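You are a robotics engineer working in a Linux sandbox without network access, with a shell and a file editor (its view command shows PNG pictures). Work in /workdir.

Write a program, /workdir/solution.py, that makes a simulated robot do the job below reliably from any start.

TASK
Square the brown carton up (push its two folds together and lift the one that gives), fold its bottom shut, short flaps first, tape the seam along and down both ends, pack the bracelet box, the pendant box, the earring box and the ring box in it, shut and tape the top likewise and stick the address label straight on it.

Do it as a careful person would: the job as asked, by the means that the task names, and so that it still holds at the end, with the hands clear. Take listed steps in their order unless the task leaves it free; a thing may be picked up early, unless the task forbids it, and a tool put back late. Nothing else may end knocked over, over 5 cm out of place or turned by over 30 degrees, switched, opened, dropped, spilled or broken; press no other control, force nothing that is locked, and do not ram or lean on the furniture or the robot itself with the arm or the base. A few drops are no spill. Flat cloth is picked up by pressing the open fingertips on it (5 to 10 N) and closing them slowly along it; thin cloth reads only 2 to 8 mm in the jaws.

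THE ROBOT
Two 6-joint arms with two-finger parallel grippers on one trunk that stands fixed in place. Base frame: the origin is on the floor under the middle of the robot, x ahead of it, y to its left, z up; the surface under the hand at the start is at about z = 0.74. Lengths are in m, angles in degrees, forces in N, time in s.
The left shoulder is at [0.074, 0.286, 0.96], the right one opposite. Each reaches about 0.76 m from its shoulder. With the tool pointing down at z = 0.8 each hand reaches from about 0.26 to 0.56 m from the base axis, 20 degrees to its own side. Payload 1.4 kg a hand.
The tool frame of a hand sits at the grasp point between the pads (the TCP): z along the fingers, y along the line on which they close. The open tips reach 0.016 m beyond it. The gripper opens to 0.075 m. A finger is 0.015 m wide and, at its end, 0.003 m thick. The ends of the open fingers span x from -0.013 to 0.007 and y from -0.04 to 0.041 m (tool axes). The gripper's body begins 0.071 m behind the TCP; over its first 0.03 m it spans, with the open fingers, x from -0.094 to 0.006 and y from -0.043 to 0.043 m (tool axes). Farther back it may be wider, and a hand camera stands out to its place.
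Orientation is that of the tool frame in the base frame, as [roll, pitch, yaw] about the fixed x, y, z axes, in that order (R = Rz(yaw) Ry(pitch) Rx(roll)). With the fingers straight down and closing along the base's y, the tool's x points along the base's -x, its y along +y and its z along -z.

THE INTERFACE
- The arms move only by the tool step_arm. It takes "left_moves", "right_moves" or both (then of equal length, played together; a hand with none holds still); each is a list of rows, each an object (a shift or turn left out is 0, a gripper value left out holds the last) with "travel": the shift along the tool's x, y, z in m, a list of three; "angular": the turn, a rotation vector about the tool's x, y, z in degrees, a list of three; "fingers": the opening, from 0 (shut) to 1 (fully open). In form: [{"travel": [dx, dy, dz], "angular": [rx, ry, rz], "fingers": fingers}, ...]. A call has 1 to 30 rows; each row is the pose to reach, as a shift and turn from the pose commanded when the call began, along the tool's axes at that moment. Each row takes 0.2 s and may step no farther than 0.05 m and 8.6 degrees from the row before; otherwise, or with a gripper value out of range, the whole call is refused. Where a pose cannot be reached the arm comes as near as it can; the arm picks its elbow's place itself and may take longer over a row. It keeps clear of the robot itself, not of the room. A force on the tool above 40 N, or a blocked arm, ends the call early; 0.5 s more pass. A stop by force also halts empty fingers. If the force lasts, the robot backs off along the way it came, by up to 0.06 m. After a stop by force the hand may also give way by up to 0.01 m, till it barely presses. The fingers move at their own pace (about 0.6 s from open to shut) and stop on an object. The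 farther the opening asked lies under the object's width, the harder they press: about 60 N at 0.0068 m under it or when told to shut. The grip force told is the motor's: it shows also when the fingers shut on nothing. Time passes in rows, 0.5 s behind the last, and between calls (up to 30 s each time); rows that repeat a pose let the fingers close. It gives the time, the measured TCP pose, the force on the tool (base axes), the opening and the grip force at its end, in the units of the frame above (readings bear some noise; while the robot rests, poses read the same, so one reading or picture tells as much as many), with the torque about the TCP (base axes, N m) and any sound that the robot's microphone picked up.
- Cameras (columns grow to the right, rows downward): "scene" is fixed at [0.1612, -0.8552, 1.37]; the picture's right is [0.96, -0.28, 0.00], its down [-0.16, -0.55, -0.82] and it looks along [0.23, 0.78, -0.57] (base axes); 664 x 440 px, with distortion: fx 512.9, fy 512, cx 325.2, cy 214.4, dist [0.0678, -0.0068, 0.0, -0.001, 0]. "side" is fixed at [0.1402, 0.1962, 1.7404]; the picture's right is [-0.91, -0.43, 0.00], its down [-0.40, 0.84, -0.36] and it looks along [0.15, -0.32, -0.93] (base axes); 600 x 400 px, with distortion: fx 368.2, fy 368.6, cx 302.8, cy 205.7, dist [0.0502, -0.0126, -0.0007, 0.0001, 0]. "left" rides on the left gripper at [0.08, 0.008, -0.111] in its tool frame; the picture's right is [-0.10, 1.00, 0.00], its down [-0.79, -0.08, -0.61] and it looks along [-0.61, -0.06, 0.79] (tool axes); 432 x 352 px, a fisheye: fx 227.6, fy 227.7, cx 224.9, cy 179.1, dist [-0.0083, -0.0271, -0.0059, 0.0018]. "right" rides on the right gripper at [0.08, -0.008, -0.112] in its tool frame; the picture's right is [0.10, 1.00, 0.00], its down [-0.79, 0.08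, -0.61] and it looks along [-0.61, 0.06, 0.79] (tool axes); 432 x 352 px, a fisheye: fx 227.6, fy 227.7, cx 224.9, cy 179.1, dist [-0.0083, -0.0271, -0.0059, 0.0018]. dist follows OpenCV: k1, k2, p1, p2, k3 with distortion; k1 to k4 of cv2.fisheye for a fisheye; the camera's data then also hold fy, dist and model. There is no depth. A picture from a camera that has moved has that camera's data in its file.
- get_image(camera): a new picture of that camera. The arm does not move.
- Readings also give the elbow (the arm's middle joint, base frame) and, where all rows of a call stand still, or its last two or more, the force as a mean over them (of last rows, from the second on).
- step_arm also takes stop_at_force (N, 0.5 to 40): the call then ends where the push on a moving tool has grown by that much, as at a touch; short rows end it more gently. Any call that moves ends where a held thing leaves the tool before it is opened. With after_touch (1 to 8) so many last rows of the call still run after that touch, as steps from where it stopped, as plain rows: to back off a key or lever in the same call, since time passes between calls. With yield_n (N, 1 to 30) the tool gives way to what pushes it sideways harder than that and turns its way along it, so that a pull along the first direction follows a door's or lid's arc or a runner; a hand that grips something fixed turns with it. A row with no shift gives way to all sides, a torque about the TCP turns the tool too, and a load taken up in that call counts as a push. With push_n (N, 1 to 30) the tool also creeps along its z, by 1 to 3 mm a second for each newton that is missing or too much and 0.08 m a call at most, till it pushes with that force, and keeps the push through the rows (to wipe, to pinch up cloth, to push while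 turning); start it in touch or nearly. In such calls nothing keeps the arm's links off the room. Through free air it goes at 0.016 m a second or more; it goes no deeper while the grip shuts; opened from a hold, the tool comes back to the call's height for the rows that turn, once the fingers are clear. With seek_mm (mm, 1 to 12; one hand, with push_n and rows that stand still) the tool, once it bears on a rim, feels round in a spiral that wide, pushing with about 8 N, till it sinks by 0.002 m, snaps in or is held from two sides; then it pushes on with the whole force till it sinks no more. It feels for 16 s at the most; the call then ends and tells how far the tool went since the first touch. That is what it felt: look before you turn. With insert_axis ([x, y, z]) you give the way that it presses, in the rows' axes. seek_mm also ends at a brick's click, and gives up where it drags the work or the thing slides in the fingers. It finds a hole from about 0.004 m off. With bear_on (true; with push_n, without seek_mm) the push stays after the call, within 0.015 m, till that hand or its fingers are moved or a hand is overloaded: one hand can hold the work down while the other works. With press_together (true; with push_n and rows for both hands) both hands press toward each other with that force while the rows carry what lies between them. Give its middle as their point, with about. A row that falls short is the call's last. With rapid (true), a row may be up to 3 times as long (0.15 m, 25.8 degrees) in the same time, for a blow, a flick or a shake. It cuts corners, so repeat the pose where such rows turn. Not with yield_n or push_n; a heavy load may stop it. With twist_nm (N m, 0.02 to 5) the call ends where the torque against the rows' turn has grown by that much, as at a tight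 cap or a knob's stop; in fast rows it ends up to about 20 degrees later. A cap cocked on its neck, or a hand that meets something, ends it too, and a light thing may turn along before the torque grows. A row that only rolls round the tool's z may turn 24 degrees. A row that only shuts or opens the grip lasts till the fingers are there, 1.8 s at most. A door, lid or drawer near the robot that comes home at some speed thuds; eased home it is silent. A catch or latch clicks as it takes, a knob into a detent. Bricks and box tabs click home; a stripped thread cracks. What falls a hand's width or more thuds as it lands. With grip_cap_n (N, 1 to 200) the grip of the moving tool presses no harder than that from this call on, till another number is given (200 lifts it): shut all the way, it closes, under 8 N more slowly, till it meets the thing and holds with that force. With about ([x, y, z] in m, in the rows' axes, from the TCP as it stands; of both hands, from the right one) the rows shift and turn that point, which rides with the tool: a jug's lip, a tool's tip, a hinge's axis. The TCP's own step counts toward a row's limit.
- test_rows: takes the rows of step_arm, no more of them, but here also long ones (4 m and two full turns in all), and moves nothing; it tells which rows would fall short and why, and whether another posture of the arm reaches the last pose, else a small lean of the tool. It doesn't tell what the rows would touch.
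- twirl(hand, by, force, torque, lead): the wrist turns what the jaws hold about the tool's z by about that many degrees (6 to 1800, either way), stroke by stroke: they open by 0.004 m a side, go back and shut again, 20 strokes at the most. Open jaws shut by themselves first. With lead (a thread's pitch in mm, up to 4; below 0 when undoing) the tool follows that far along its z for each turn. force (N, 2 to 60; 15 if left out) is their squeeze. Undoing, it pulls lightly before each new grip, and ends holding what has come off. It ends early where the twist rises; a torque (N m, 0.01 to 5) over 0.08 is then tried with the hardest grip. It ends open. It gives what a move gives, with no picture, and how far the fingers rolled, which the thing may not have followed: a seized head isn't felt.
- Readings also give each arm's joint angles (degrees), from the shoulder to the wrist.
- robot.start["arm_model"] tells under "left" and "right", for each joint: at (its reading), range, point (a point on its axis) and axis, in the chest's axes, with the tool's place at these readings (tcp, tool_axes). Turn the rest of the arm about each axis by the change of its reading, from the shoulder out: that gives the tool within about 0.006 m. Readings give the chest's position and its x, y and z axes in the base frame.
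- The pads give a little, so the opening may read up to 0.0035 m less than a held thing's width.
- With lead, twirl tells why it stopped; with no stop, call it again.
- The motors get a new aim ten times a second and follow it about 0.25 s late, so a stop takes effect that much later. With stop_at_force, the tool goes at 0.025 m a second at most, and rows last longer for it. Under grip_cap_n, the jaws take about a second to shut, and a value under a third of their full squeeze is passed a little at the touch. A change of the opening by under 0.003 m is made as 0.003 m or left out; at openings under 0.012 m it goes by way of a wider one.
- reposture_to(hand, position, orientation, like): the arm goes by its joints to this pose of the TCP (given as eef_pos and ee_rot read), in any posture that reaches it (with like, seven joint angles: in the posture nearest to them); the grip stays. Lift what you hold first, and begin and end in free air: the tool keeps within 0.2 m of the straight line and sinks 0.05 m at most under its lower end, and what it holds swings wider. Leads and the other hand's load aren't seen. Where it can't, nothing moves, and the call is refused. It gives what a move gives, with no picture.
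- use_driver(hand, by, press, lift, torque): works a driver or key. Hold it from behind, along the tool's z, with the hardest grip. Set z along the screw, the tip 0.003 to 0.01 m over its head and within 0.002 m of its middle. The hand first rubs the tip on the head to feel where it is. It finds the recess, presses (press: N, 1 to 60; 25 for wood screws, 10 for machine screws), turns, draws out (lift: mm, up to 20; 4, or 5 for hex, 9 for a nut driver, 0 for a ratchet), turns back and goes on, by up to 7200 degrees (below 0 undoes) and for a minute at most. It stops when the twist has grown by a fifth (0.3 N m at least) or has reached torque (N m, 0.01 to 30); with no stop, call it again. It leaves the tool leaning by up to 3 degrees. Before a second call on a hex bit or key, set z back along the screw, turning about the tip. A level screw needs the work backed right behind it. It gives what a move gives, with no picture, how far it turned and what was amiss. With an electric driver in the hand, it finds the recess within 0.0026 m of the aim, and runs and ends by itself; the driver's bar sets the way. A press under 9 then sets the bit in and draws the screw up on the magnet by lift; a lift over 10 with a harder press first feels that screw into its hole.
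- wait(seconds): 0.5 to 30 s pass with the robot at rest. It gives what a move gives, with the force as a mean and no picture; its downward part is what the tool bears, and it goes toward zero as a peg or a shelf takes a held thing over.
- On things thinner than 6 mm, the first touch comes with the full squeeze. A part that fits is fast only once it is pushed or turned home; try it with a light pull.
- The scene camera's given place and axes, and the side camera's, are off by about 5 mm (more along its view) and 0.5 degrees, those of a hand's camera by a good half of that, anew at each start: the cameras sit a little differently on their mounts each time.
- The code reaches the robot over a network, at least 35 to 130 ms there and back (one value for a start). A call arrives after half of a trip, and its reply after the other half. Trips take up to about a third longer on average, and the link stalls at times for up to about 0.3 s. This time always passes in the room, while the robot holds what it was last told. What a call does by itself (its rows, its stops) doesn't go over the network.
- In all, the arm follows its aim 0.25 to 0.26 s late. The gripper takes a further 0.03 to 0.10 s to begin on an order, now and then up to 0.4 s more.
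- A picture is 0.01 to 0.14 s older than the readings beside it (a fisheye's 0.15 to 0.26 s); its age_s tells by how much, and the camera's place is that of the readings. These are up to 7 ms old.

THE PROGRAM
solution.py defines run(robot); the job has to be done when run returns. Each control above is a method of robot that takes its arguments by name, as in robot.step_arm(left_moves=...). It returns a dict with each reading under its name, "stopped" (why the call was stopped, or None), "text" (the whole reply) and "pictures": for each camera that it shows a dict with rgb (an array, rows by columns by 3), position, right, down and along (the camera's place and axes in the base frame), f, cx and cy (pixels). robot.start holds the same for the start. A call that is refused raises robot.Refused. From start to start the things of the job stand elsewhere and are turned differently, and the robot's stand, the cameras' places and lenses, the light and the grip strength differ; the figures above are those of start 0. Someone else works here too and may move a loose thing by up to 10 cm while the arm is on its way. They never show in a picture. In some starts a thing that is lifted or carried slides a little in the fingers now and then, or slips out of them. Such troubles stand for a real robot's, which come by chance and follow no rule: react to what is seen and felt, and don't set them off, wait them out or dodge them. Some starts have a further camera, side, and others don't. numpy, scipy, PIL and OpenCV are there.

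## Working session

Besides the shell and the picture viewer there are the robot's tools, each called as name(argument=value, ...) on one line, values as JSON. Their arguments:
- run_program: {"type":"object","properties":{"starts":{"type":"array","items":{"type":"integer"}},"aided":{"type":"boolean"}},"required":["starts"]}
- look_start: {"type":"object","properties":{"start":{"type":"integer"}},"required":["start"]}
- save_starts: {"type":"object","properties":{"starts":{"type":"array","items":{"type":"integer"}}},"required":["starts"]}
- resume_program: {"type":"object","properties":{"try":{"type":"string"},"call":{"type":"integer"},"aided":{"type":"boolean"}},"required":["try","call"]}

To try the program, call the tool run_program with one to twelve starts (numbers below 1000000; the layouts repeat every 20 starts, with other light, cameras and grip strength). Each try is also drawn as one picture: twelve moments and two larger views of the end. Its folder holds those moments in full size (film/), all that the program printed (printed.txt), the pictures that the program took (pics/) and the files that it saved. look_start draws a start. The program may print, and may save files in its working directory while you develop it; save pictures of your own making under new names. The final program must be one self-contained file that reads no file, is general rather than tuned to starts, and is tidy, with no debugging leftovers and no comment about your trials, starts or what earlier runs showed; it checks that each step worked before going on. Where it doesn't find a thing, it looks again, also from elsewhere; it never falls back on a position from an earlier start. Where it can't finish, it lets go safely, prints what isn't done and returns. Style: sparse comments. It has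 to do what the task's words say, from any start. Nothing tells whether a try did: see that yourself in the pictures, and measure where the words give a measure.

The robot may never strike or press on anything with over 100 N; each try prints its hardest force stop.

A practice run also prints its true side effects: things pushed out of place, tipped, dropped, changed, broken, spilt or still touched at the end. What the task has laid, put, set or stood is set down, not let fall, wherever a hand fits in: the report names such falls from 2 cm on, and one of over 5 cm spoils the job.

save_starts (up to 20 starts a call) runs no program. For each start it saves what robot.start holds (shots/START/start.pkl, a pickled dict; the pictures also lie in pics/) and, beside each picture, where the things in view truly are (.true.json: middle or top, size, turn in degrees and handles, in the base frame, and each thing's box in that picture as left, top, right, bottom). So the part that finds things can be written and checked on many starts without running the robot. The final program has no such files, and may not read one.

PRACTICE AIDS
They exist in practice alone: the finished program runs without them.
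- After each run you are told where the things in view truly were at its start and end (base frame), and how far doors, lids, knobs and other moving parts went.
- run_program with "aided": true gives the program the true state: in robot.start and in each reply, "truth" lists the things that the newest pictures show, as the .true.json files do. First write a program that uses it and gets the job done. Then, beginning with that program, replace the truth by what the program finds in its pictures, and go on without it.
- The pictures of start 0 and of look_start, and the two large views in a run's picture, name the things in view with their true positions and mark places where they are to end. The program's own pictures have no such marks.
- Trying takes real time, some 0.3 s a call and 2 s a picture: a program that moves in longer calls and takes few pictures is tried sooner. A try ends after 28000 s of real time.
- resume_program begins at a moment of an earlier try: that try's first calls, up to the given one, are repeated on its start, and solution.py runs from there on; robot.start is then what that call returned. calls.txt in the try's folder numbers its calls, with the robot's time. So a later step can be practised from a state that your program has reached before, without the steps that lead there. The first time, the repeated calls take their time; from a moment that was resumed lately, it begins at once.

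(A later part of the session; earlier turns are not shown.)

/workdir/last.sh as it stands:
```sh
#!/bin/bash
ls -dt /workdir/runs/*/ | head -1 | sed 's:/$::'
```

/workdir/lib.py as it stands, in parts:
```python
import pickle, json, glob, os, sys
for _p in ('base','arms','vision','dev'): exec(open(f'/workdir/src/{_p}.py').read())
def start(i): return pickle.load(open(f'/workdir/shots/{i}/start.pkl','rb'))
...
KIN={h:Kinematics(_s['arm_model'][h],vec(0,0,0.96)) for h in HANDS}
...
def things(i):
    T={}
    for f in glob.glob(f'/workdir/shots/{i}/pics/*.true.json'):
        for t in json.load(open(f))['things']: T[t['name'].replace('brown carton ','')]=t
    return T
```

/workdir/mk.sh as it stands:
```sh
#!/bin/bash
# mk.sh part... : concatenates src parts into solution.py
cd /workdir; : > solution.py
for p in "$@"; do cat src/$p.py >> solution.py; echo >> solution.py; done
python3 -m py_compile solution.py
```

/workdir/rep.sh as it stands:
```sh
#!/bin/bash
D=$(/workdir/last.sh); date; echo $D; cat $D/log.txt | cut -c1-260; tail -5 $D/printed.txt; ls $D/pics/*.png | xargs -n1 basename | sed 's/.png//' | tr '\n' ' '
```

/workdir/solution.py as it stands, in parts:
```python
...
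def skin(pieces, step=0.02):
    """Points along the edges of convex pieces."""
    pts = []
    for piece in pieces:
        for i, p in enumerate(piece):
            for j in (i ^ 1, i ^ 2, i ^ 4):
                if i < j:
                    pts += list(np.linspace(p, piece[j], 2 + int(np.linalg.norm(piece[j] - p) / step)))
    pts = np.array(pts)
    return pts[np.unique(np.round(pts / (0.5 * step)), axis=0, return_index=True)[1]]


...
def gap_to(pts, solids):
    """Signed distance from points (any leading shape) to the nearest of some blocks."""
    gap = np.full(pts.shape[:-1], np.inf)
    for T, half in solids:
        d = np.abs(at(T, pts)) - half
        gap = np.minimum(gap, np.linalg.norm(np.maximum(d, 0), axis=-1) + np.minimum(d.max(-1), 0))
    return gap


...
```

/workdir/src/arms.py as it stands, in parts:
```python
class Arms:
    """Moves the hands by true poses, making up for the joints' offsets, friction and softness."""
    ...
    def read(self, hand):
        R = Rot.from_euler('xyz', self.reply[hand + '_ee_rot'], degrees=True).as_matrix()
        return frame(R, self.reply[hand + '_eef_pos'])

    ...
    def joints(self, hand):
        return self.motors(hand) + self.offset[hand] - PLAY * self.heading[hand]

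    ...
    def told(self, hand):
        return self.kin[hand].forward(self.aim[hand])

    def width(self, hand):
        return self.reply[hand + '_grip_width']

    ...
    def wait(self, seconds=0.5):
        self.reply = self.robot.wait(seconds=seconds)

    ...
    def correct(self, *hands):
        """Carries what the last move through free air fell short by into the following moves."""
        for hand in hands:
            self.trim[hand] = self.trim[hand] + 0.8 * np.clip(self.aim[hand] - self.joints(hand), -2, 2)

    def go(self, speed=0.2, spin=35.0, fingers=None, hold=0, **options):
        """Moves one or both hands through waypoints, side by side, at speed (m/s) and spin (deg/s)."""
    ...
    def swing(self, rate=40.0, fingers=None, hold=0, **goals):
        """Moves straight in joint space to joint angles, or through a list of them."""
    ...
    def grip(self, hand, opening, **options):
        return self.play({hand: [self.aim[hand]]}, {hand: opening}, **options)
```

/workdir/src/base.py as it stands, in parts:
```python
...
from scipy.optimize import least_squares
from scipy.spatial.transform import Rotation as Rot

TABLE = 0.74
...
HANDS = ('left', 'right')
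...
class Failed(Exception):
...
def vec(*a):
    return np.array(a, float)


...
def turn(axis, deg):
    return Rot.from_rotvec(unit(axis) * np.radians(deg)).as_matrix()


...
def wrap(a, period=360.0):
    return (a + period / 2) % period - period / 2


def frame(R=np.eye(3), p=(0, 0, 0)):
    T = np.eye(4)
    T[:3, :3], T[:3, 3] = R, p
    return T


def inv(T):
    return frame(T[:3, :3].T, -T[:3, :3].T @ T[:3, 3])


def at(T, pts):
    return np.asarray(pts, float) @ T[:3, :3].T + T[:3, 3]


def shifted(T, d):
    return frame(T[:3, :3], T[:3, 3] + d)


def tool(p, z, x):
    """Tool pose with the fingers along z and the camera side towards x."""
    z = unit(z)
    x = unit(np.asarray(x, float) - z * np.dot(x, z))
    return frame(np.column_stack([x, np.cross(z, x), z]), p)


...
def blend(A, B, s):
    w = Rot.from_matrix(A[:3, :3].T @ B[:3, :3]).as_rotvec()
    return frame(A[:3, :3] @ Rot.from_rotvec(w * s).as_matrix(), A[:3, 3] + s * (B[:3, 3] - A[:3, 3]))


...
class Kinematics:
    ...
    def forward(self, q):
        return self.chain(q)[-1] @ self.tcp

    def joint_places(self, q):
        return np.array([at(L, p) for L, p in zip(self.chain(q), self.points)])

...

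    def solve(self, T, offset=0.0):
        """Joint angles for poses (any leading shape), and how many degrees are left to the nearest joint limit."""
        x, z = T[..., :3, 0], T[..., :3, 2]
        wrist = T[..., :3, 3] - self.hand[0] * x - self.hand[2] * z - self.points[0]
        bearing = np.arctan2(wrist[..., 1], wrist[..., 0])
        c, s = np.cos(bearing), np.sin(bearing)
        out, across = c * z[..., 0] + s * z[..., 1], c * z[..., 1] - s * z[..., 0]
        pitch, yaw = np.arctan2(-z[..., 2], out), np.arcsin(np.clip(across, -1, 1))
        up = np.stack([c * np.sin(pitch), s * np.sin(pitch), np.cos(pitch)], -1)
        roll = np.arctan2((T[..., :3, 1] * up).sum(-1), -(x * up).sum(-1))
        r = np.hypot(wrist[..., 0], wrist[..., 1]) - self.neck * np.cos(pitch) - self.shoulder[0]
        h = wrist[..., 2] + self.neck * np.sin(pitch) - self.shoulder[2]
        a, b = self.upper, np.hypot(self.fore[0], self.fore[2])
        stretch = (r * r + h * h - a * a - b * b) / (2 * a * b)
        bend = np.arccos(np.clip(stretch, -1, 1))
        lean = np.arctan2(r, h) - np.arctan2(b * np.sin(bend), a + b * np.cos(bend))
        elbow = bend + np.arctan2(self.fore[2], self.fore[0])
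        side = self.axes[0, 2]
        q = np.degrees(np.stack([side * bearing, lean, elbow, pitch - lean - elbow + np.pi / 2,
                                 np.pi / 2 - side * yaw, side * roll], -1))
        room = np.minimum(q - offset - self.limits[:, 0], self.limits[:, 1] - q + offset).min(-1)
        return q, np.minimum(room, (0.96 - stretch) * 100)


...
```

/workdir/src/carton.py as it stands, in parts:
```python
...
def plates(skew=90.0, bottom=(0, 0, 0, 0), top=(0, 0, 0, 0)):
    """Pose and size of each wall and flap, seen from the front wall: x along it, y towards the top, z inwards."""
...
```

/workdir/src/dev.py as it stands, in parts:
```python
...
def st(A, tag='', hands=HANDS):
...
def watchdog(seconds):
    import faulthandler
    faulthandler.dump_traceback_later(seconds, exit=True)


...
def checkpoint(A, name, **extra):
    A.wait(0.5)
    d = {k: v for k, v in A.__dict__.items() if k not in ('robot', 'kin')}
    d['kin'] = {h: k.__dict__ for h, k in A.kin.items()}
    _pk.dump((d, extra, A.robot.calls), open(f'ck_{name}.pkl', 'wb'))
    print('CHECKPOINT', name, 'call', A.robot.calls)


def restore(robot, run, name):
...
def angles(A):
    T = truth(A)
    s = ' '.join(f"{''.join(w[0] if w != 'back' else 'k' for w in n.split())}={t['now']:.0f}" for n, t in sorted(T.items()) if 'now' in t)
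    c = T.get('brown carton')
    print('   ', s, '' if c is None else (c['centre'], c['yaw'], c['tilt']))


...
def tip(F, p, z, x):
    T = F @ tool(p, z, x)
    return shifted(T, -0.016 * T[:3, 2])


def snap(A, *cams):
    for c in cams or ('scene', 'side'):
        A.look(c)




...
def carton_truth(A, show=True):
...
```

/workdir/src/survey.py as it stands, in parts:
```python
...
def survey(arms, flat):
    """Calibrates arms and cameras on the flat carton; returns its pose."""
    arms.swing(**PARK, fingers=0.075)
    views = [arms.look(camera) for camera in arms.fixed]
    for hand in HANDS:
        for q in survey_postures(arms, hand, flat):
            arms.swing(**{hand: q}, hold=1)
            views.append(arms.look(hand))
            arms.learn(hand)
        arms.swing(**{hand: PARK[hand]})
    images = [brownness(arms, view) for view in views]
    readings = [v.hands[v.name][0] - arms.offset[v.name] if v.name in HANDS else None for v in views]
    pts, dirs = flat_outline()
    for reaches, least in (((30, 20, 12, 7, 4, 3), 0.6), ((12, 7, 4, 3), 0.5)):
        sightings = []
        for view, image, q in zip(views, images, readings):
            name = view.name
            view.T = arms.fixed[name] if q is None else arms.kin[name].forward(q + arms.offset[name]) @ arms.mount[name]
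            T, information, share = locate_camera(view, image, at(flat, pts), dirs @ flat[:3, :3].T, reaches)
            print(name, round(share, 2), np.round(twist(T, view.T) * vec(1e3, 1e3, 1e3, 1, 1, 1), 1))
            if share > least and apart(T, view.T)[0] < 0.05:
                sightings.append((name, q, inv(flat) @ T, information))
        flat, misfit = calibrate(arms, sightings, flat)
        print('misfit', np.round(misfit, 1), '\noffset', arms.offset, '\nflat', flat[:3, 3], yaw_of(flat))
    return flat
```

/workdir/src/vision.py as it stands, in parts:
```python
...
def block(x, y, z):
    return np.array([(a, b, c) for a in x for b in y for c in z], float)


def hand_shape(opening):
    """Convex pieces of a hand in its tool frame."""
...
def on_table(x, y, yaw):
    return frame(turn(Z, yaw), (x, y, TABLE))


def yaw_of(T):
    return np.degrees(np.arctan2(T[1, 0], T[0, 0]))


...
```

```bash
cd /workdir; ./rep.sh
```

```text
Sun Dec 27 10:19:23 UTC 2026
/workdir/runs/036_start17
    carton c[ 0.491 -0.122  0.813] rpy[ -0.1  -0.1 -88.3] skew 83 bot[-0.0, 1.3, -1.1, nan] top[nan, -0.0, 0.0, nan] n8 err0.4
stand_up left 0.037 0.018316089993339578 [[ 0.6428  0.766   0.    ]
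 [-0.045  -0.104   0.0717]]
[139.0] in stop=None | l p[ 0.389 -0.095  0.879] lag[ 3  2 -6] 1.0d F[-4  4  4] w30.0 | r p[ 0.315 -0.37   0.977] lag[ 0 -1  2] 0.4d F[ 4 -1  2] w0.0
    carton c[ 0.499 -0.121  0.814] rpy[  0.   -0.1 -91.4] skew 82 bot[-0.0, 1.3, -0.7, 0.1] top[nan, nan, 0.0, 0.0] n10 err0.4
    carton c[ 0.511 -0.121  0.828] rpy[ -8.    0.1 -91.3] skew 81 bot[-0.0, 1.3, -0.3, 0.1] top[0.7, nan, 0.0, 0.0] n11 err0.6
[141.8] grip stop=None | l p[ 0.434 -0.096  0.925] lag[  3   0 -13] 2.0d F[1 1 0] w2.6 | r p[ 0.315 -0.37   0.977] lag[ 0 -2  2] 0.5d F[ 5 -1  2] w0.0
    carton c[ 0.509 -0.12   0.832] rpy[-10.7   0.6 -91.4] skew 81 bot[-0.0, 1.3, -5.0, 0.1] top[nan, nan, 0.0, 0.0] n10 err0.6
[145.8] up stop=None | l p[ 0.465 -0.078  0.962] lag[  3   5 -13] 2.5d F[-12   9  -5] w2.6 | r p[ 0.315 -0.37   0.977] lag[ 0 -2  2] 0.5d F[ 6 -2  2] w0.0
    carton c[ 0.407 -0.127  0.863] rpy[-88.8   0.6 -69.7] skew 81 bot[-0.0, 1.3, -1.3, 0.1] top[nan, nan, 0.0, 0.0] n10 err0.5
[147.4] down stop=None | l p[ 0.464 -0.079  0.955] lag[ 2  4 -8] 2.1d F[12 -7  5] w2.6 | r p[ 0.315 -0.37   0.977] lag[ 0 -1  1] 0.4d F[ 4 -2  2] w0.0
    carton c[ 0.406 -0.13   0.859] rpy[-90.   -0.3 -69.8] skew 80 bot[-0.0, 1.3, -0.2, 0.1] top[nan, nan, 0.0, 0.0] n10 err0.5
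    carton c[ 0.406 -0.13   0.859] rpy[-90.    0.  -69.8] skew 80 bot[-0.0, 1.3, -0.2, 0.1] top[nan, nan, 0.0, 0.0] n10 err0.4
    carton c[0.435 0.051 0.859] rpy[-90.   -0.  -50.8] skew 79 bot[0.0, 1.1, -1.0, -1.0] top[nan, nan, nan, 0.1] n8 err0.6
CHECKPOINT stand call 101
112_scene 113_side 117_left 118_side 123_scene 129_scene 130_side 
```

```bash
cd /workdir; python3 - <<'E'
s=open('src/base.py').read()
s=s.replace('''    def solve(self, T, offset=0.0):''','''    def posed(self, q):
        """Tool poses, and the places of shoulder, elbow, wrist bend and wrist, for joint angles of any leading shape."""
        q, side = np.radians(q)[..., None], self.axes[0, 2]
        bearing, lean, yaw, roll = side * q[..., 0, :], q[..., 1, :], side * (np.pi / 2 - q[..., 4, :]), side * q[..., 5, :]
        fore = lean + q[..., 2, :] - np.pi / 2
        pitch = fore + q[..., 3, :]
        out = X * np.cos(bearing) + Y * np.sin(bearing)
        along = lambda t: out * np.cos(t) - Z * np.sin(t)
        over = lambda t: along(t - np.pi / 2)
        shoulder = self.points[0] + out * self.shoulder[0] + Z * self.shoulder[2]
        elbow = shoulder + self.upper * over(lean)
        bend = elbow + self.fore[0] * along(fore) + self.fore[2] * over(fore)
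        wrist = bend + self.neck * along(pitch)
        z = along(pitch) * np.cos(yaw) + np.cross(Z, out) * np.sin(yaw)
        x = -over(pitch) * np.cos(roll) - np.cross(z, over(pitch)) * np.sin(roll)
        T = np.zeros(z.shape[:-1] + (4, 4))
        T[..., :3, :], T[..., 3, 3] = np.stack([x, np.cross(z, x), z, wrist + self.hand[0] * x + self.hand[2] * z], -1), 1
        links = [shoulder, elbow, bend - self.fore[0] * along(fore), bend, wrist, wrist + 0.05 * over(pitch)]
        return T, np.stack(links, -2)

    def solve(self, T, offset=0.0):''')
open('src/base.py','w').write(s)
E
cat > src/room.py <<'E'
def skin(pieces, step=0.02):
    """Points along the edges of convex pieces."""
    pts = []
    for piece in pieces:
        for i, p in enumerate(piece):
            for j in (i ^ 1, i ^ 2, i ^ 4):
                if i < j:
                    pts += list(np.linspace(p, piece[j], 2 + int(np.linalg.norm(piece[j] - p) / step)))
    pts = np.array(pts)
    return pts[np.unique(np.round(pts / (0.5 * step)), axis=0, return_index=True)[1]]


def solid(T, *size):
    return inv(T), vec(*size) / 2


def around(T, pts):
    """The block in the axes of T that holds some points given in them."""
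    return solid(T @ frame(p=(pts.min(0) + pts.max(0)) / 2), *np.ptp(pts, axis=0))


def gap_to(pts, solids):
    """Signed distance from points (any leading shape) to the nearest of some blocks."""
    gap = np.full(pts.shape[:-1], 1.0)
    for T, half in solids:
        d = np.abs(at(T, pts)) - half
        gap = np.minimum(gap, np.sqrt((np.maximum(d, 0) ** 2).sum(-1)) + np.minimum(d.max(-1), 0))
    return gap


def carried(T, pts):
    return pts @ np.swapaxes(T[..., :3, :3], -1, -2) + T[..., None, :3, 3]


PLATFORM = solid(frame(p=(-0.04, 0, 0.43)), 0.43, 1.0, 0.89)
TABLETOP = solid(frame(p=(0.6, 0, TABLE - 0.05)), 1.0, 2.0, 0.1)
SKINS = {w: skin(hand_shape(w)) for w in (0.0, 0.03, 0.055, 0.075)}
PARK = vec(-20, 0, 100, 72, 90, 0)


def hand_skin(opening, behind=-1.0):
    pts = SKINS[min(SKINS, key=lambda w: abs(w - opening))]
    return pts[pts[:, 2] < -behind]


def arm_balls(links):
    """Centres of balls, 0.04 in radius, along the forearm and round the wrist."""
    forearm = [links[..., 2, :] + s * (links[..., 3, :] - links[..., 2, :]) for s in (0, 0.25, 0.5, 0.75)]
    return np.concatenate([np.stack(forearm, -2), links[..., 3:, :]], -2)


def other(hand):
    return HANDS[1 - HANDS.index(hand)]


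class Room:
    """What is known to stand where, and ways for the arms between it."""

    def __init__(self, arms):
        self.arms, self.things = arms, {}
        self.held = {hand: np.zeros((0, 3)) for hand in HANDS}

    def solids(self, *skip):
        return [s for name, group in self.things.items() if name not in skip for s in group]

    def arm(self, hand, q=None, opening=None):
        """Blocks round an arm and what it holds."""
        T, links = self.arms.kin[hand].posed(self.arms.aim[hand] if q is None else q)
        pieces = hand_shape(self.arms.width(hand) if opening is None else opening)
        blocks = [around(T, p) for p in pieces + [self.held[hand]] if len(p)]
        for i, j in ((0, 1), (2, 3), (3, 4), (4, 5)):
            link = links[j] - links[i]
            blocks.append(solid(tool((links[i] + links[j]) / 2, link, Y + 0.3 * X), 0.07, 0.07, np.linalg.norm(link) + 0.07))
        return blocks

    def gaps(self, hand, q, opening, solids, work=(), behind=0.02):
        """Room (m) at joint angles: to limits, robot, solids, and, but for the fingertips, to table and work."""
        kin = self.arms.kin[hand]
        T, links = kin.posed(q)
        motors = q - self.arms.offset[hand]
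        slack = np.minimum(motors - kin.limits[:, 0], kin.limits[:, 1] - motors).min(-1)
        whole, rest = np.vstack([hand_skin(opening), self.held[hand]]), hand_skin(opening, behind)
        return np.min([slack / 250, gap_to(carried(T, whole), solids).min(-1),
                       gap_to(carried(kin.posed(motors)[0], hand_skin(opening)), [PLATFORM]).min(-1) + 0.005,
                       gap_to(carried(T, rest), [TABLETOP, *work]).min(-1),
                       gap_to(arm_balls(links), [TABLETOP, *solids, *work]).min(-1) - 0.04,
                       gap_to(arm_balls(links), [PLATFORM]).min(-1) - 0.025], axis=0)

    def ease(self, hand, T, opening, solids, work=(), behind=0.02):
        """As gaps, for poses; those out of reach are not looked into."""
        q, slack = self.arms.solve(hand, T)
        gap = slack / 250
        gap[slack > 0] = np.minimum(gap[slack > 0], self.gaps(hand, q[slack > 0], opening, solids, work, behind))
        return gap

    def route(self, hand, goal, opening, margin=0.035):
        """Joint angles to pass on a short way to goal that keeps off everything."""
        arms, start = self.arms, self.arms.aim[hand]
        solids = self.solids() + self.arm(other(hand)) + [TABLETOP]
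        ends = arms.kin[hand].posed(np.array([start, goal]))[0]
        moves = [(up * Z - back * T[:3, 2], T) for T in ends for up, back in ((0.05, 0), (0.12, 0), (0.2, 0), (0, 0.05), (0.06, 0.08))]
        near, slack = arms.solve(hand, np.array([shifted(T, d) for d, T in moves]))
        rng = np.random.default_rng(0)
        mix = rng.uniform(0, 1, (120, 1)) * (goal - start) + start + rng.normal(0, 1, (120, 6)) * (12, 14, 14, 20, 12, 12) - (0, 15, 0, 10, 0, 0)
        nodes = np.vstack([near[slack > 1], PARK, mix])
        nodes = np.vstack([start, goal, nodes[self.gaps(hand, nodes, opening, solids) > 0.01][:45]])
        weight = vec(1.3, 1.3, 1, 0.7, 0.7, 0.4)
        cost = np.linalg.norm((nodes[:, None] - nodes) * weight, axis=-1) + 8
        tight = np.minimum(self.gaps(hand, nodes[:2], opening, solids), margin) - 0.003
        known = {}
        for _ in range(250):
            before = dijkstra(cost, indices=1, return_predecessors=True)[1]
            way = [0]
            for _ in nodes:
                if way[-1] != 1:
                    way.append(before[way[-1]])
            fresh = [(i, j) for i, j in zip(way, way[1:]) if (min(i, j), max(i, j)) not in known]
            if not fresh:
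                break
            for i, j in fresh:
                q = np.linspace(nodes[i], nodes[j], 3 + int(cost[i, j] / 4))
                away = np.linalg.norm((q[:, None] - nodes[:2]) * weight, axis=-1)
                short = np.minimum(margin, (tight + away / 1500).min(1)) - self.gaps(hand, q, opening, solids)
                known[min(i, j), max(i, j)] = short.max()
                cost[i, j] = cost[j, i] = cost[i, j] + 20000 * max(short.max(), 0)
        worst = max(known.get((min(i, j), max(i, j)), 1.0) for i, j in zip(way, way[1:]))
        print('   route', hand, len(way), len(known), round(worst, 3), np.round(tight, 3))
        if worst > margin - 0.005:
            raise Failed(f'the {hand} arm finds no free way')
        return list(nodes[way[1:]])

    def travel(self, hand, goal, fingers=None, rate=45.0):
        """Takes an arm through free air to a pose or to joint angles."""
        arms = self.arms
        q = goal if goal.ndim == 1 else arms.solve(hand, goal)[0]
        opening = max(arms.width(hand), fingers or 0)
        stop = arms.swing(rate, fingers, **{hand: self.route(hand, q, opening)})
        if stop:
            raise Failed(f'the {hand} arm was stopped on its way: {stop}')

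    def park(self, *hands):
        for hand in hands or HANDS:
            if np.abs(self.arms.aim[hand] - PARK).max() > 3:
                self.travel(hand, PARK)
E
sed -i 's/^from scipy.spatial.transform/from scipy.sparse.csgraph import dijkstra\nfrom scipy.spatial.transform/' src/base.py
sed -i "s/^PARK = .*//; s/arms.swing(\*\*PARK, fingers=0.075)/arms.swing(left=PARK, right=PARK, fingers=0.075)/; s/PARK\[hand\]/PARK/" src/survey.py
sed -i "s/for _p in ('base','arms','vision','dev')/for _p in ('base','arms','vision','room','carton','dev')/" lib.py
cat > t.py <<'E'
exec(open('lib.py').read())
import time
for h in HANDS:
    q=vec(20,30,80,40,70,50); P(np.abs(KIN[h].posed(q)[0]-KIN[h].forward(q)).max()); P(KIN[h].posed(q)[1],KIN[h].joint_places(q))
P([len(s) for s in SKINS.values()])
A=Arms.__new__(Arms); A.kin=KIN; A.offset={h:np.zeros(6) for h in HANDS}; A.reply={h+'_grip_width':0.03 for h in HANDS}
A.aim={'right':PARK,'left':KIN['left'].solve(tool((0.45,-0.04,0.99),(0.27,-0.6,-0.7),(0.3,-0.7,0.7)))[0]}; P(A.aim)
R=Room(A); R.things['carton']=[solid(on_table(0.406,-0.13,-70)@frame(p=(0,0,0.12)),0.207,0.147,0.24)]
print=P
t=time.time(); P(np.round(R.route('left',PARK,0.03)),time.time()-t); P(KIN['left'].forward(PARK))
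E
python3 t.py
```

```text
3.294966769662455e-05
[[0.0788 0.2932 0.96  ]
 [0.2028 0.248  1.1886]
 [0.2221 0.241  1.245 ]
 [0.4385 0.1622 1.1612]
 [0.4732 0.1496 1.0971]
 [0.5139 0.1348 1.1221]] [[0.06   0.3    0.9191]
 [0.0788 0.2932 0.96  ]
 [0.2028 0.2479 1.1886]
 [0.4384 0.1621 1.1612]
 [0.5054 0.1379 1.1168]
 [0.4846 0.1326 1.0684]]
9.06702623132416e-05
[[ 0.0788 -0.2932  0.96  ]
 [ 0.2028 -0.248   1.1887]
 [ 0.2221 -0.241   1.245 ]
 [ 0.4384 -0.1623  1.1612]
 [ 0.4732 -0.1496  1.0971]
 [ 0.5139 -0.1348  1.1221]] [[ 0.06   -0.3     0.9191]
 [ 0.0787 -0.2931  0.96  ]
 [ 0.2028 -0.248   1.1887]
 [ 0.4385 -0.1623  1.1612]
 [ 0.5054 -0.138   1.1169]
 [ 0.4847 -0.1326  1.0684]]
[249, 234, 262, 270]
{'right': array([-20.,   0., 100.,  72.,  90.,   0.]), 'left': array([ 32.0129,  18.208 , 102.007 ,  21.7795,  67.6295, 153.2742])}
   route left 2 1 -0.003 [-0.144  0.032]
[[-20.   0. 100.  72.  90.   0.]] 0.050678253173828125
[[-0.9305 -0.342   0.1308  0.3058]
 [-0.3387  0.9397  0.0476  0.3895]
 [-0.1392  0.     -0.9903  0.9965]
 [ 0.      0.      0.      1.    ]]
```

```bash
cd /workdir
cat runs/036_start17/calls.txt | tail -22 | cut -c1-100
cat > src/turning.py <<'E'
HALF = vec(0.1035, 0.1195, 0.0735)
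SHUT = 0.04975


def resting(R, xy, ends, lift=0.0):
    """Pose of the carton's middle when it is turned by R and its lowest edge is lift above the table."""
    corners = block((-HALF[0], HALF[0]), ends, (-HALF[2], HALF[2])) @ R.T
    return frame(R, (*xy[:2], TABLE + lift - corners[:, 2].min()))


def rolled(U, degrees, edge):
    """U tipped away from the robot about an edge that runs along its x."""
    hinge = frame(p=(0, *edge))
    return U @ hinge @ frame(turn(X, -degrees)) @ inv(hinge)


def hull(U, ends):
    return [around(U, block((-HALF[0], HALF[0]), ends, (-HALF[2], HALF[2])))]


def stand_up(room, U, depth, place):
    """Takes the carton, which lies open towards -y of U, by its upper flap and stands it at place (x, y, yaw)."""
    arms = room.arms
    ends, edge = (-HALF[1], depth), (depth, -HALF[2])
    first = rolled(U, 15, edge)
    last = resting(turn(Z, place[2]) @ turn(X, -90), place, ends)
    way = [first] + [resting(T[:3, :3], T[:2, 3], ends, 0.016) for T in (blend(first, last, s) for s in np.linspace(0.12, 1, 8))]
    parts = {n: solid(frame(p=(0, 0, -HALF[2])) @ T, *size) for n, (T, size) in plates().items()}
    held = [parts.pop('back bottom flap'), parts.pop('back wall')]
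    grips = np.array([tool((a, -0.104, 0.0717), turn(Z, yaw) @ Y, side * turn(Z, yaw) @ X)
                      for a in np.arange(-0.06, 0.061, 0.015) for yaw in range(-60, 61, 10) for side in (1, -1)])
    free = np.minimum(gap_to(carried(grips, hand_skin(0.03)), parts.values()).min(-1),
                      gap_to(carried(grips, hand_skin(0.03, 0.049)), held).min(-1))
    grips, free = grips[free > 0.006], free[free > 0.006]
    poses = np.array([first] * 2 + way + [last, last]) @ grips[:, None]
    poses[:, :2, :3, 3] = (U @ grips)[:, None, :3, 3]
    poses[:, 0, :3, 3] += 0.06 * (U[:3, :3] @ -grips[:, :3, 2].T).T + 0.008 * Z
    poses[:, -1, :3, 3] += 0.05 * Z - 0.02 * poses[:, -1, :3, 2]
    scores = {hand: np.minimum(room.ease(hand, poses, 0.03, room.solids('carton')).min(1), 2.5 * free) for hand in HANDS}
    hand = max(HANDS, key=lambda h: scores[h].max())
    path = list(poses[scores[hand].argmax()])
    print('stand_up', hand, round(scores[hand].max(), 3), grips[scores[hand].argmax()][:3, 2:].T)
    room.things['carton'] = hull(U, ends)
    room.travel(hand, path[0], 0.03)
    arms.go(**{hand: path[0]}, hold=1)
    arms.correct(hand)
    arms.go(**{hand: path[1]}, speed=0.1); st(arms, 'in'); snap(arms, 'side'); carton_truth(arms)
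    arms.go(**{hand: path[2]}, speed=0.06)
    arms.grip(hand, 0); st(arms, 'grip'); carton_truth(arms)
    arms.go(**{hand: path[3:-2]}, speed=0.12, spin=25, hold=1); st(arms, 'up'); carton_truth(arms)
    arms.go(**{hand: path[-2]}, speed=0.03, hold=1); st(arms, 'down'); carton_truth(arms)
    arms.grip(hand, 0.03)
    arms.go(**{hand: path[-1]}, speed=0.1)
    room.things['carton'] = hull(last, ends)
    room.park(hand)
E
cat > src/folding.py <<'E'
def fingertip(S, p, z, x):
    T = S @ tool(p, z, x)
    return shifted(T, -0.016 * T[:3, 2])


def fold_short_flaps(room, S):
    """S: middle of the opening at the height of the long flaps' creases, x along the seam to the right, z up."""
    arms = room.arms
    angles = np.r_[-25, -25, np.arange(0, 136, 15)]
    radii = np.r_[0.13, 0.06, np.linspace(0.06, 0.048, len(angles) - 2)]
    paths = {}
    for hand, side in zip(HANDS, (-1, 1)):
        best = []
        for lean in (25, 35):
            for back in (0, 10, 20, 30):
                for swivel in (-20, 0, 20):
                    path = []
                    for k, (t, r) in enumerate(zip(np.radians(angles), radii)):
                        p = vec(side * (0.10175 - r * np.sin(t) + 0.008 * np.cos(t)), 0, -0.004 + r * np.cos(t) + 0.004 * np.sin(t))
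                        if k == 0:
                            p = vec(side * 0.135, 0, 0.1)
                        R = turn(X, back * np.interp(np.degrees(t), (30, 120), (1, 0.2))) @ turn(Y, side * lean)
                        path.append(fingertip(S, p, R @ -Z, R @ turn(Z, swivel) @ X * side))
                    walls = [solid(S @ frame(p=(0, y, 0)), 0.2, 0.0035, 0.143) for y in (-0.07175, 0.07175)]
                    best.append((room.ease(hand, np.array(path), 0, room.solids('carton') + walls).min(), lean, back, swivel, path))
        best = max(best, key=lambda b: b[0]); print(hand, best[:4])
        paths[hand] = best[-1]
    for hand in HANDS:
        room.travel(hand, paths[hand][0], 0.0)
    arms.go(**{h: p[1] for h, p in paths.items()}, speed=0.1, hold=1); st(arms, 'beside'); snap(arms, 'side'); carton_truth(arms)
    arms.correct(*HANDS)
    for k in (4, 6, 8, 10, 12):
        arms.go(**{h: p[k - 2:k] for h, p in paths.items()}, speed=0.04, hold=1); st(arms, str(angles[k - 1])); carton_truth(arms)
    snap(arms); print(min(room.gaps('left', arms.joints('left')[None], 0, room.arm('right'))))
    arms.wait(8); carton_truth(arms)
    arms.go(**{h: [p[8], shifted(p[8], 0.05 * Z), p[0]] for h, p in paths.items()}, speed=0.08); snap(arms); carton_truth(arms)
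E
cat >> src/dev.py <<'E'


def centre_truth(A, show=True):
    F, t = carton_truth(A, show)
    return F @ frame(p=(0.07 * np.cos(np.radians(t)), 0, 0.0035 + 0.07 * np.sin(np.radians(t))))


def stand_truth(A, height):
    K = centre_truth(A); yaw = wrap(yaw_of(K) + 90, 180) - 90
    return frame(turn(Z, yaw), (*K[:2, 3], TABLE + height))
E
cat > src/x.py <<'E'
def run(robot):
    watchdog(900)
    A,e=restore(robot,'034_start17','side'); snap(A); room=Room(A)
    stand_up(room,centre_truth(A),HALF[1],(0.41,-0.15,-70)); snap(A)
    checkpoint(A,'stand')
    fold_short_flaps(room,stand_truth(A,0.1675))
    checkpoint(A,'short')
E
./mk.sh base arms vision survey room carton turning folding dev x
```

```text
80 122.8 s step_arm
81 128.6 s step_arm
82 128.7 s get_image
83 128.8 s get_image
84 129.9 s wait
85 130.0 s get_image
86 130.1 s get_image
87 137.0 s step_arm
88 139.0 s step_arm
89 139.1 s get_image
90 139.2 s get_image
91 141.0 s step_arm
92 141.8 s step_arm
93 145.8 s step_arm
94 145.9 s get_image
95 147.4 s step_arm
96 148.4 s step_arm
97 149.6 s step_arm
98 153.8 s step_arm
99 153.9 s get_image
100 154.0 s get_image
101 155.1 s wait
```

resume_program(try="034_start17", call=84, aided=true)

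```text
start 17: the program ran to its end; ended at 188 s after 32 calls; force stops 0; side effects: none; picture: runs/037_start17/film.png
truly, at the start (base frame, m): brown carton middle [0.468, -0.131, 0.742], turned -91.0 degrees; bracelet box middle [0.666, -0.05, 0.753], turned 44.0 degrees; brown carton inside top [0.426, -0.131, 0.813], turned -91.0 degrees; pendant box middle [0.543, 0.116, 0.755], turned 130.0 degrees; earring box middle [0.398, 0.126, 0.754], turned -22.0 degrees; ring box middle [0.356, 0.236, 0.759], turned -83.0 degrees; address label middle [0.639, 0.101, 0.815], turned -88.0 degrees; brown carton front bottom flap middle [0.384, -0.13, 0.742], turned to 0.0 degrees (shut 90.0, open 0.0); brown carton left bottom flap middle [0.389, -0.1, 0.748], turned to 0.0 degrees (shut 90.0, open 0.0); brown carton back bottom flap middle [0.382, -0.27, 0.751], turned to 0.0 degrees (shut 90.0, open 0.0); care box middle [0.475, 0.455, 0.755], turned -90.0 degrees; brown carton left wall middle [0.469, -0.101, 0.748], turned to 2.0 degrees (shut 90.0, open 0.0); brown carton right bottom flap middle [0.386, -0.3, 0.744], turned to -0.0 degrees (shut 90.0, open 0.0); brown carton back wall middle [0.466, -0.271, 0.751], turned to 178.0 degrees (shut 90.0, open 0.0); brown carton right wall middle [0.466, -0.302, 0.744], turned to 2.0 degrees (shut 90.0, open 0.0); brown carton left top flap middle [0.549, -0.103, 0.748], turned to 0.0 degrees (shut 90.0, open 0.0)
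truly, at the end (base frame, m): brown carton middle [0.349, -0.17, 0.859], turned -38.0 degrees; bracelet box middle [0.666, -0.05, 0.753], turned 44.0 degrees; pendant box middle [0.543, 0.116, 0.755], turned 130.0 degrees; earring box middle [0.398, 0.126, 0.754], turned -22.0 degrees; ring box middle [0.356, 0.236, 0.759], turned -83.0 degrees; address label middle [0.639, 0.101, 0.815], turned -88.0 degrees; brown carton left bottom flap middle [0.34, -0.095, 0.939], turned to 0.9 degrees (shut 90.0, open 0.0); brown carton right bottom flap middle [0.499, -0.22, 0.939], turned to 1.0 degrees (shut 90.0, open 0.0); brown carton front bottom flap middle [0.349, -0.171, 0.943], turned to -0.4 degrees (shut 90.0, open 0.0); brown carton left wall middle [0.34, -0.094, 0.859], turned to 47.2 degrees (shut 90.0, open 0.0); brown carton back bottom flap middle [0.49, -0.144, 0.943], turned to -0.6 degrees (shut 90.0, open 0.0); brown carton right wall middle [0.499, -0.221, 0.859], turned to 47.2 degrees (shut 90.0, open 0.0); brown carton back wall middle [0.49, -0.145, 0.859], turned to 132.8 degrees (shut 90.0, open 0.0); brown carton left top flap middle [0.34, -0.094, 0.779], turned to 0.0 degrees (shut 90.0, open 0.0); brown carton right top flap middle [0.499, -0.221, 0.779], turned to -0.0 degrees (shut 90.0, open 0.0); brown carton front top flap middle [0.35, -0.17, 0.775], turned to 0.9 degrees (shut 90.0, open 0.0)
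truly, parts that move: brown carton front bottom flap turns from 90 (shut) to 0 (open) degrees: 0 at the start, -11.2 to 0 on the way, -0.4 at the end; brown carton left bottom flap turns from 90 (shut) to 0 (open) degrees: 0 at the start, 0 to 11.8 on the way, 0.9 at the end; brown carton back bottom flap turns from 90 (shut) to 0 (open) degrees: 0 at the start, -14 to 0 on the way, -0.6 at the end; brown carton left wall turns from 90 (shut) to 0 (open) degrees: 2 at the start, 2 to 83.1 on the way, 47.2 at the end; brown carton right bottom flap turns from 90 (shut) to 0 (open) degrees: -0 at the start, -0 to 14.4 on the way, 1 at the end; brown carton back wall turns from 90 (shut) to 0 (open) degrees: 178 at the start, 96.9 to 178 on the way, 132.8 at the end; brown carton right wall turns from 90 (shut) to 0 (open) degrees: 2 at the start, 2 to 83.1 on the way, 47.2 at the end; brown carton left top flap turns from 90 (shut) to 0 (open) degrees: 0 at the start, 0 to 0 on the way, 0 at the end
```

```bash
cd /workdir; ./rep.sh
```

```text
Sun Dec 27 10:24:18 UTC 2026
/workdir/runs/037_start17
    carton c[ 0.491 -0.122  0.813] rpy[ -0.1  -0.1 -88.3] skew 83 bot[-0.0, 1.3, -1.1, nan] top[nan, -0.0, 0.0, nan] n8 err0.4
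stand_up left 0.028 [[ 0.766   0.6428  0.    ]
 [ 0.     -0.104   0.0717]]
   route left 4 71 0.0 [0.032 0.009]
[139.6] in stop=None | l p[ 0.39  -0.134  0.883] lag[ 3  0 -1] 0.5d F[-4  4  4] w30.0 | r p[ 0.315 -0.37   0.977] lag[ 0 -2  2] 0.5d F[ 5 -1  2] w0.0
    carton c[ 0.491 -0.122  0.813] rpy[ -0.1  -0.1 -88.3] skew 83 bot[-0.0, 1.3, -1.1, 0.1] top[nan, -0.0, 0.0, 0.0] n11 err0.5
[142.3] grip stop=None | l p[ 0.434 -0.133  0.927] lag[  1   0 -11] 1.7d F[ 1  1 -4] w2.6 | r p[ 0.315 -0.37   0.977] lag[ 0 -2  2] 0.5d F[6 0 2] w0.0
    carton c[ 0.506 -0.121  0.833] rpy[-10.6   1.4 -88.6] skew 82 bot[-0.0, 1.3, -5.0, 0.1] top[nan, nan, 0.0, 0.0] n10 err0.5
[146.3] up stop=None | l p[ 0.48  -0.122  0.966] lag[  3   4 -14] 2.5d F[-12   9  -5] w2.6 | r p[ 0.315 -0.37   0.977] lag[ 0 -1  1] 0.4d F[ 6 -1  2] w0.0
    carton c[ 0.408 -0.136  0.868] rpy[-88.5   3.8 -69.8] skew 82 bot[-0.0, 1.3, -1.4, 0.1] top[nan, nan, 0.0, 0.0] n10 err0.7
[147.7] down stop=None | l p[ 0.481 -0.127  0.956] lag[ 4 -2 -8] 0.7d F[11 -9  4] w2.6 | r p[ 0.315 -0.37   0.977] lag[ 0 -1  1] 0.4d F[ 4 -1  3] w0.0
    carton c[ 0.409 -0.136  0.862] rpy[-89.7   1.4 -70.7] skew 78 bot[-0.0, 1.3, -0.5, 0.1] top[nan, nan, -0.0, 0.0] n10 err0.6
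   route left 3 5 -0.003 [0.029 0.032]
CHECKPOINT stand call 100
    carton c[ 0.409 -0.135  0.859] rpy[-90.   -0.1 -70.5] skew 78 bot[-0.0, 1.3, -0.5, nan] top[1.2, -0.0, nan, nan] n8 err0.6
left (np.float64(0.02499999999999994), 35, 0, 0)
right (np.float64(0.008679070470317709), 25, 20, -20)
   route left 2 1 -0.01 [0.032 0.032]
   route right 2 1 -0.001 [0.032 0.018]
[166.7] beside stop=None | l p[ 0.365 -0.012  0.957] lag[  1   2 -12] 2.1d F[ 0 -2  2] w0.0 | r p[ 0.456 -0.285  0.968] lag[ 1 -1 -2] 0.3d F[ 9 -3  3] w0.0
    carton c[ 0.409 -0.135  0.859] rpy[-90.   -0.  -70.6] skew 78 bot[-0.0, 1.3, -0.5, 0.1] top[nan, -0.0, nan, 0.0] n10 err0.6
[168.8] 15 stop=None | l p[ 0.38  -0.044  0.971] lag[ 3  8 -4] 2.3d F[-6  9 -4] w0.0 | r p[ 0.444 -0.253  0.977] lag[ 3 -7  2] 1.7d F[ 9 -3  4] w0.0
    carton c[ 0.408 -0.134  0.859] rpy[-90.1  -0.  -67.8] skew 78 bot[-0.0, 5.4, -0.5, 5.2] top[nan, -0.0, nan, 0.0] n10 err0.5
[170.4] 45 stop=None | l p[ 0.389 -0.067  0.959] lag[ 3 10  0] 2.1d F[-8 12 -2] w0.0 | r p[ 0.444 -0.231  0.971] lag[ 11 -10  12] 3.8d F[-7 -3  0] w0.0
    carton c[ 0.375 -0.105  0.859] rpy[-89.9   0.  -43.7] skew 47 bot[-3.3, 8.4, -3.8, 7.7] top[nan, -0.0, nan, 0.0] n10 err0.7
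[172.0] 75 stop=None | l p[ 0.395 -0.089  0.948] lag[ 3  2 14] 0.9d F[-2  5  8] w0.0 | r p[ 0.437 -0.215  0.941] lag[ 8 -9  5] 2.5d F[-6 -2  0] w0.0
    carton c[ 0.386 -0.074  0.859] rpy[-90.1   0.1 -38.5] skew 24 bot[-6.8, 8.5, -7.3, 8.4] top[nan, -0.0, -0.2, nan] n10 err0.7
[173.6] 105 stop=None | l p[ 0.401 -0.096  0.936] lag[ 9 -3 29] 3.1d F[-1  4 13] w0.0 | r p[ 0.44  -0.208  0.927] lag[10 -4 18] 3.9d F[-7 -3  5] w0.0
    carton c[ 0.394 -0.067  0.859] rpy[-89.9   0.  -37.5] skew 17 bot[-8.0, 12.5, -11.6, 9.0] top[nan, -0.0, -0.7, nan] n10 err0.6
[175.2] 135 stop=None | l p[ 0.403 -0.095  0.914] lag[ 15 -13  29] 5.7d F[ 3 -4  8] w0.0 | r p[ 0.445 -0.21   0.91 ] lag[11  5 23] 4.3d F[ 0  0 12] w0.0
    carton c[ 0.4   -0.06   0.859] rpy[-90.   -0.  -36.4] skew 13 bot[-11.2, 14.4, -14.0, 11.8] top[nan, -0.0, -0.3, nan] n10 err0.7
0.025739830168558925
    carton c[ 0.4   -0.06   0.859] rpy[-89.8   0.  -36.4] skew 13 bot[-11.2, 14.4, -14.0, 11.7] top[nan, -0.0, -0.1, nan] n10 err0.7
    carton c[ 0.404 -0.11   0.859] rpy[-90.   0. -37.] skew 47 bot[-0.4, 1.0, -0.6, 0.9] top[nan, -0.0, nan, 0.0] n10 err0.5
CHECKPOINT short call 116
113_scene 114_side 119_side 129_scene 130_side 136_side 143_scene 144_side 148_scene 149_side 
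```

```bash
cd /workdir
python3 - <<'E'
s=open('src/folding.py').read()
s=s.replace("def fold_short_flaps(room, S):","def fold_short_flaps(room, S, skew):")
s=s.replace("0.008 * np.cos(t)), 0, -0.004","0.008 * np.cos(t)), side * aside * np.interp(np.degrees(t), (45, 120), (1, 0.2)), -0.004")
s=s.replace("    paths = {}\n","    paths, aside = {}, np.clip((90 - skew) * 0.006, -0.03, 0.03)\n")
s=s.replace("p = vec(side * 0.135, 0, 0.1)","p = vec(side * 0.135, side * aside, 0.1)")
s=s.replace("    arms.go(**{h: p[1] for h, p in paths.items()}, speed=0.1, hold=1)","    arms.go(**{h: p[:2] for h, p in paths.items()}, speed=0.1, hold=1)")
open('src/folding.py','w').write(s)
E
cat > src/x.py <<'E'
CORN=block((-0.005,0.007),(-0.0025,0.0025),(0.016,))
def run(robot):
    watchdog(900)
    A,e=restore(robot,'034_start17','rest'); snap(A); F,t=carton_truth(A); room=Room(A)
    TL=tool((0,0,0),(0.3,0.42,-1),(-1,0.15,0)); cl=CORN[np.argmax(at(TL,CORN)@vec(0,1,-0.5))]
    def C(t,F,b=-0.095):
        o=np.interp(t,(40,90),(0.0,0.005)); r=np.interp(t,(40,90),(0.13,0.115)); t=np.radians(t)
        return tip(F,(0.1+r*np.cos(t)+o*np.sin(t),b,0.003+r*np.sin(t)-o*np.cos(t)),(-0.5,0.2,-1),-Y)
    N=tool((0,0,0),(0.3,0.8,-1),(-1,0.15,0))
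    L=lambda a,b,z: F@shifted(N,vec(a,b,z)-at(N,cl))
    A.go(left=[L(-0.04,-0.15,0.17),L(-0.04,-0.135,0.03),L(-0.04,-0.108,0.025)],right=[shifted(C(t-15,F,-0.02),0.12*Z),C(t-15,F,-0.02)],hold=1)
    A.go(left=L(-0.04,-0.108,0.007),speed=0.03,hold=2,push=dict(left=-Z*12)); snap(A,'side')
    A.go(right=[C(u,F,-0.02) for u in np.arange(40,141,1)],speed=0.1,hold=1); A.wait(15); carton_truth(A)
    A.go(right=[C(u,F,-0.02) for u in range(140,69,-5)],speed=0.1,hold=1); carton_truth(A)
    A.go(left=A.told('left'),push=dict(left=0*Z))
    A.go(left=L(-0.04,-0.135,0.03),speed=0.05)
    A.go(left=L(-0.04,-0.15,0.17),right=shifted(A.told('right'),vec(0,-0.03,0.06)))
    K=centre_truth(A); room.things['carton']=hull(K,(-0.12,0.12)); room.park(); snap(A); checkpoint(A,'side')
    stand_up(room,centre_truth(A),HALF[1],(0.40,-0.15,-70)); snap(A)
    checkpoint(A,'stand')
    fold_short_flaps(room,stand_truth(A,0.1675),carton_truth(A,False)[1])
    checkpoint(A,'short')
E
./mk.sh base arms vision survey room carton turning folding dev x
```

```text
(no output)
```

resume_program(try="034_start17", call=64, aided=true)

```text
start 17: the program ran to its end; ended at 199 s after 46 calls; force stops 0; side effects: none; picture: runs/038_start17/film.png
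truly, at the start (base frame, m): brown carton middle [0.468, -0.131, 0.742], turned -91.0 degrees; bracelet box middle [0.666, -0.05, 0.753], turned 44.0 degrees; brown carton inside top [0.426, -0.131, 0.813], turned -91.0 degrees; pendant box middle [0.543, 0.116, 0.755], turned 130.0 degrees; earring box middle [0.398, 0.126, 0.754], turned -22.0 degrees; ring box middle [0.356, 0.236, 0.759], turned -83.0 degrees; address label middle [0.639, 0.101, 0.815], turned -88.0 degrees; brown carton front bottom flap middle [0.384, -0.13, 0.742], turned to 0.0 degrees (shut 90.0, open 0.0); brown carton left bottom flap middle [0.389, -0.1, 0.748], turned to 0.0 degrees (shut 90.0, open 0.0); brown carton back bottom flap middle [0.382, -0.27, 0.751], turned to 0.0 degrees (shut 90.0, open 0.0); care box middle [0.475, 0.455, 0.755], turned -90.0 degrees; brown carton left wall middle [0.469, -0.101, 0.748], turned to 2.0 degrees (shut 90.0, open 0.0); brown carton right bottom flap middle [0.386, -0.3, 0.744], turned to -0.0 degrees (shut 90.0, open 0.0); brown carton back wall middle [0.466, -0.271, 0.751], turned to 178.0 degrees (shut 90.0, open 0.0); brown carton right wall middle [0.466, -0.302, 0.744], turned to 2.0 degrees (shut 90.0, open 0.0); brown carton left top flap middle [0.549, -0.103, 0.748], turned to 0.0 degrees (shut 90.0, open 0.0)
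truly, at the end (base frame, m): brown carton middle [0.36, -0.263, 0.859], turned -54.0 degrees; bracelet box middle [0.666, -0.05, 0.753], turned 44.0 degrees; brown carton inside top [0.419, -0.221, 0.901], turned -54.0 degrees; pendant box middle [0.543, 0.116, 0.755], turned 130.0 degrees; earring box middle [0.398, 0.126, 0.754], turned -22.0 degrees; ring box middle [0.356, 0.236, 0.759], turned -83.0 degrees; address label middle [0.639, 0.101, 0.815], turned -88.0 degrees; brown carton right bottom flap middle [0.466, -0.286, 0.93], turned to 41.5 degrees (shut 90.0, open 0.0); brown carton back bottom flap middle [0.48, -0.183, 0.943], turned to -0.3 degrees (shut 90.0, open 0.0); brown carton front bottom flap middle [0.36, -0.263, 0.943], turned to -0.0 degrees (shut 90.0, open 0.0); brown carton left bottom flap middle [0.362, -0.141, 0.939], turned to 2.3 degrees (shut 90.0, open 0.0); brown carton right wall middle [0.479, -0.306, 0.859], turned to 88.3 degrees (shut 90.0, open 0.0); brown carton back wall middle [0.479, -0.183, 0.859], turned to 91.7 degrees (shut 90.0, open 0.0); brown carton left wall middle [0.361, -0.14, 0.859], turned to 88.3 degrees (shut 90.0, open 0.0); brown carton right top flap middle [0.479, -0.306, 0.779], turned to -0.0 degrees (shut 90.0, open 0.0); brown carton back top flap middle [0.479, -0.183, 0.775], turned to 0.2 degrees (shut 90.0, open 0.0)
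truly, parts that move: brown carton front bottom flap turns from 90 (shut) to 0 (open) degrees: 0 at the start, -0.1 to 0 on the way, -0 at the end; brown carton left bottom flap turns from 90 (shut) to 0 (open) degrees: 0 at the start, 0 to 14.3 on the way, 2.3 at the end; brown carton back bottom flap turns from 90 (shut) to 0 (open) degrees: 0 at the start, -5.3 to 0 on the way, -0.3 at the end; brown carton left wall turns from 90 (shut) to 0 (open) degrees: 2 at the start, 2 to 135 on the way, 88.3 at the end; brown carton right bottom flap turns from 90 (shut) to 0 (open) degrees: -0 at the start, -0 to 68.7 on the way, 41.5 at the end; brown carton back wall turns from 90 (shut) to 0 (open) degrees: 178 at the start, 45 to 178 on the way, 91.7 at the end; brown carton right wall turns from 90 (shut) to 0 (open) degrees: 2 at the start, 2 to 135 on the way, 88.3 at the end; brown carton left top flap turns from 90 (shut) to 0 (open) degrees: 0 at the start, 0 to 0 on the way, -0 at the end
```

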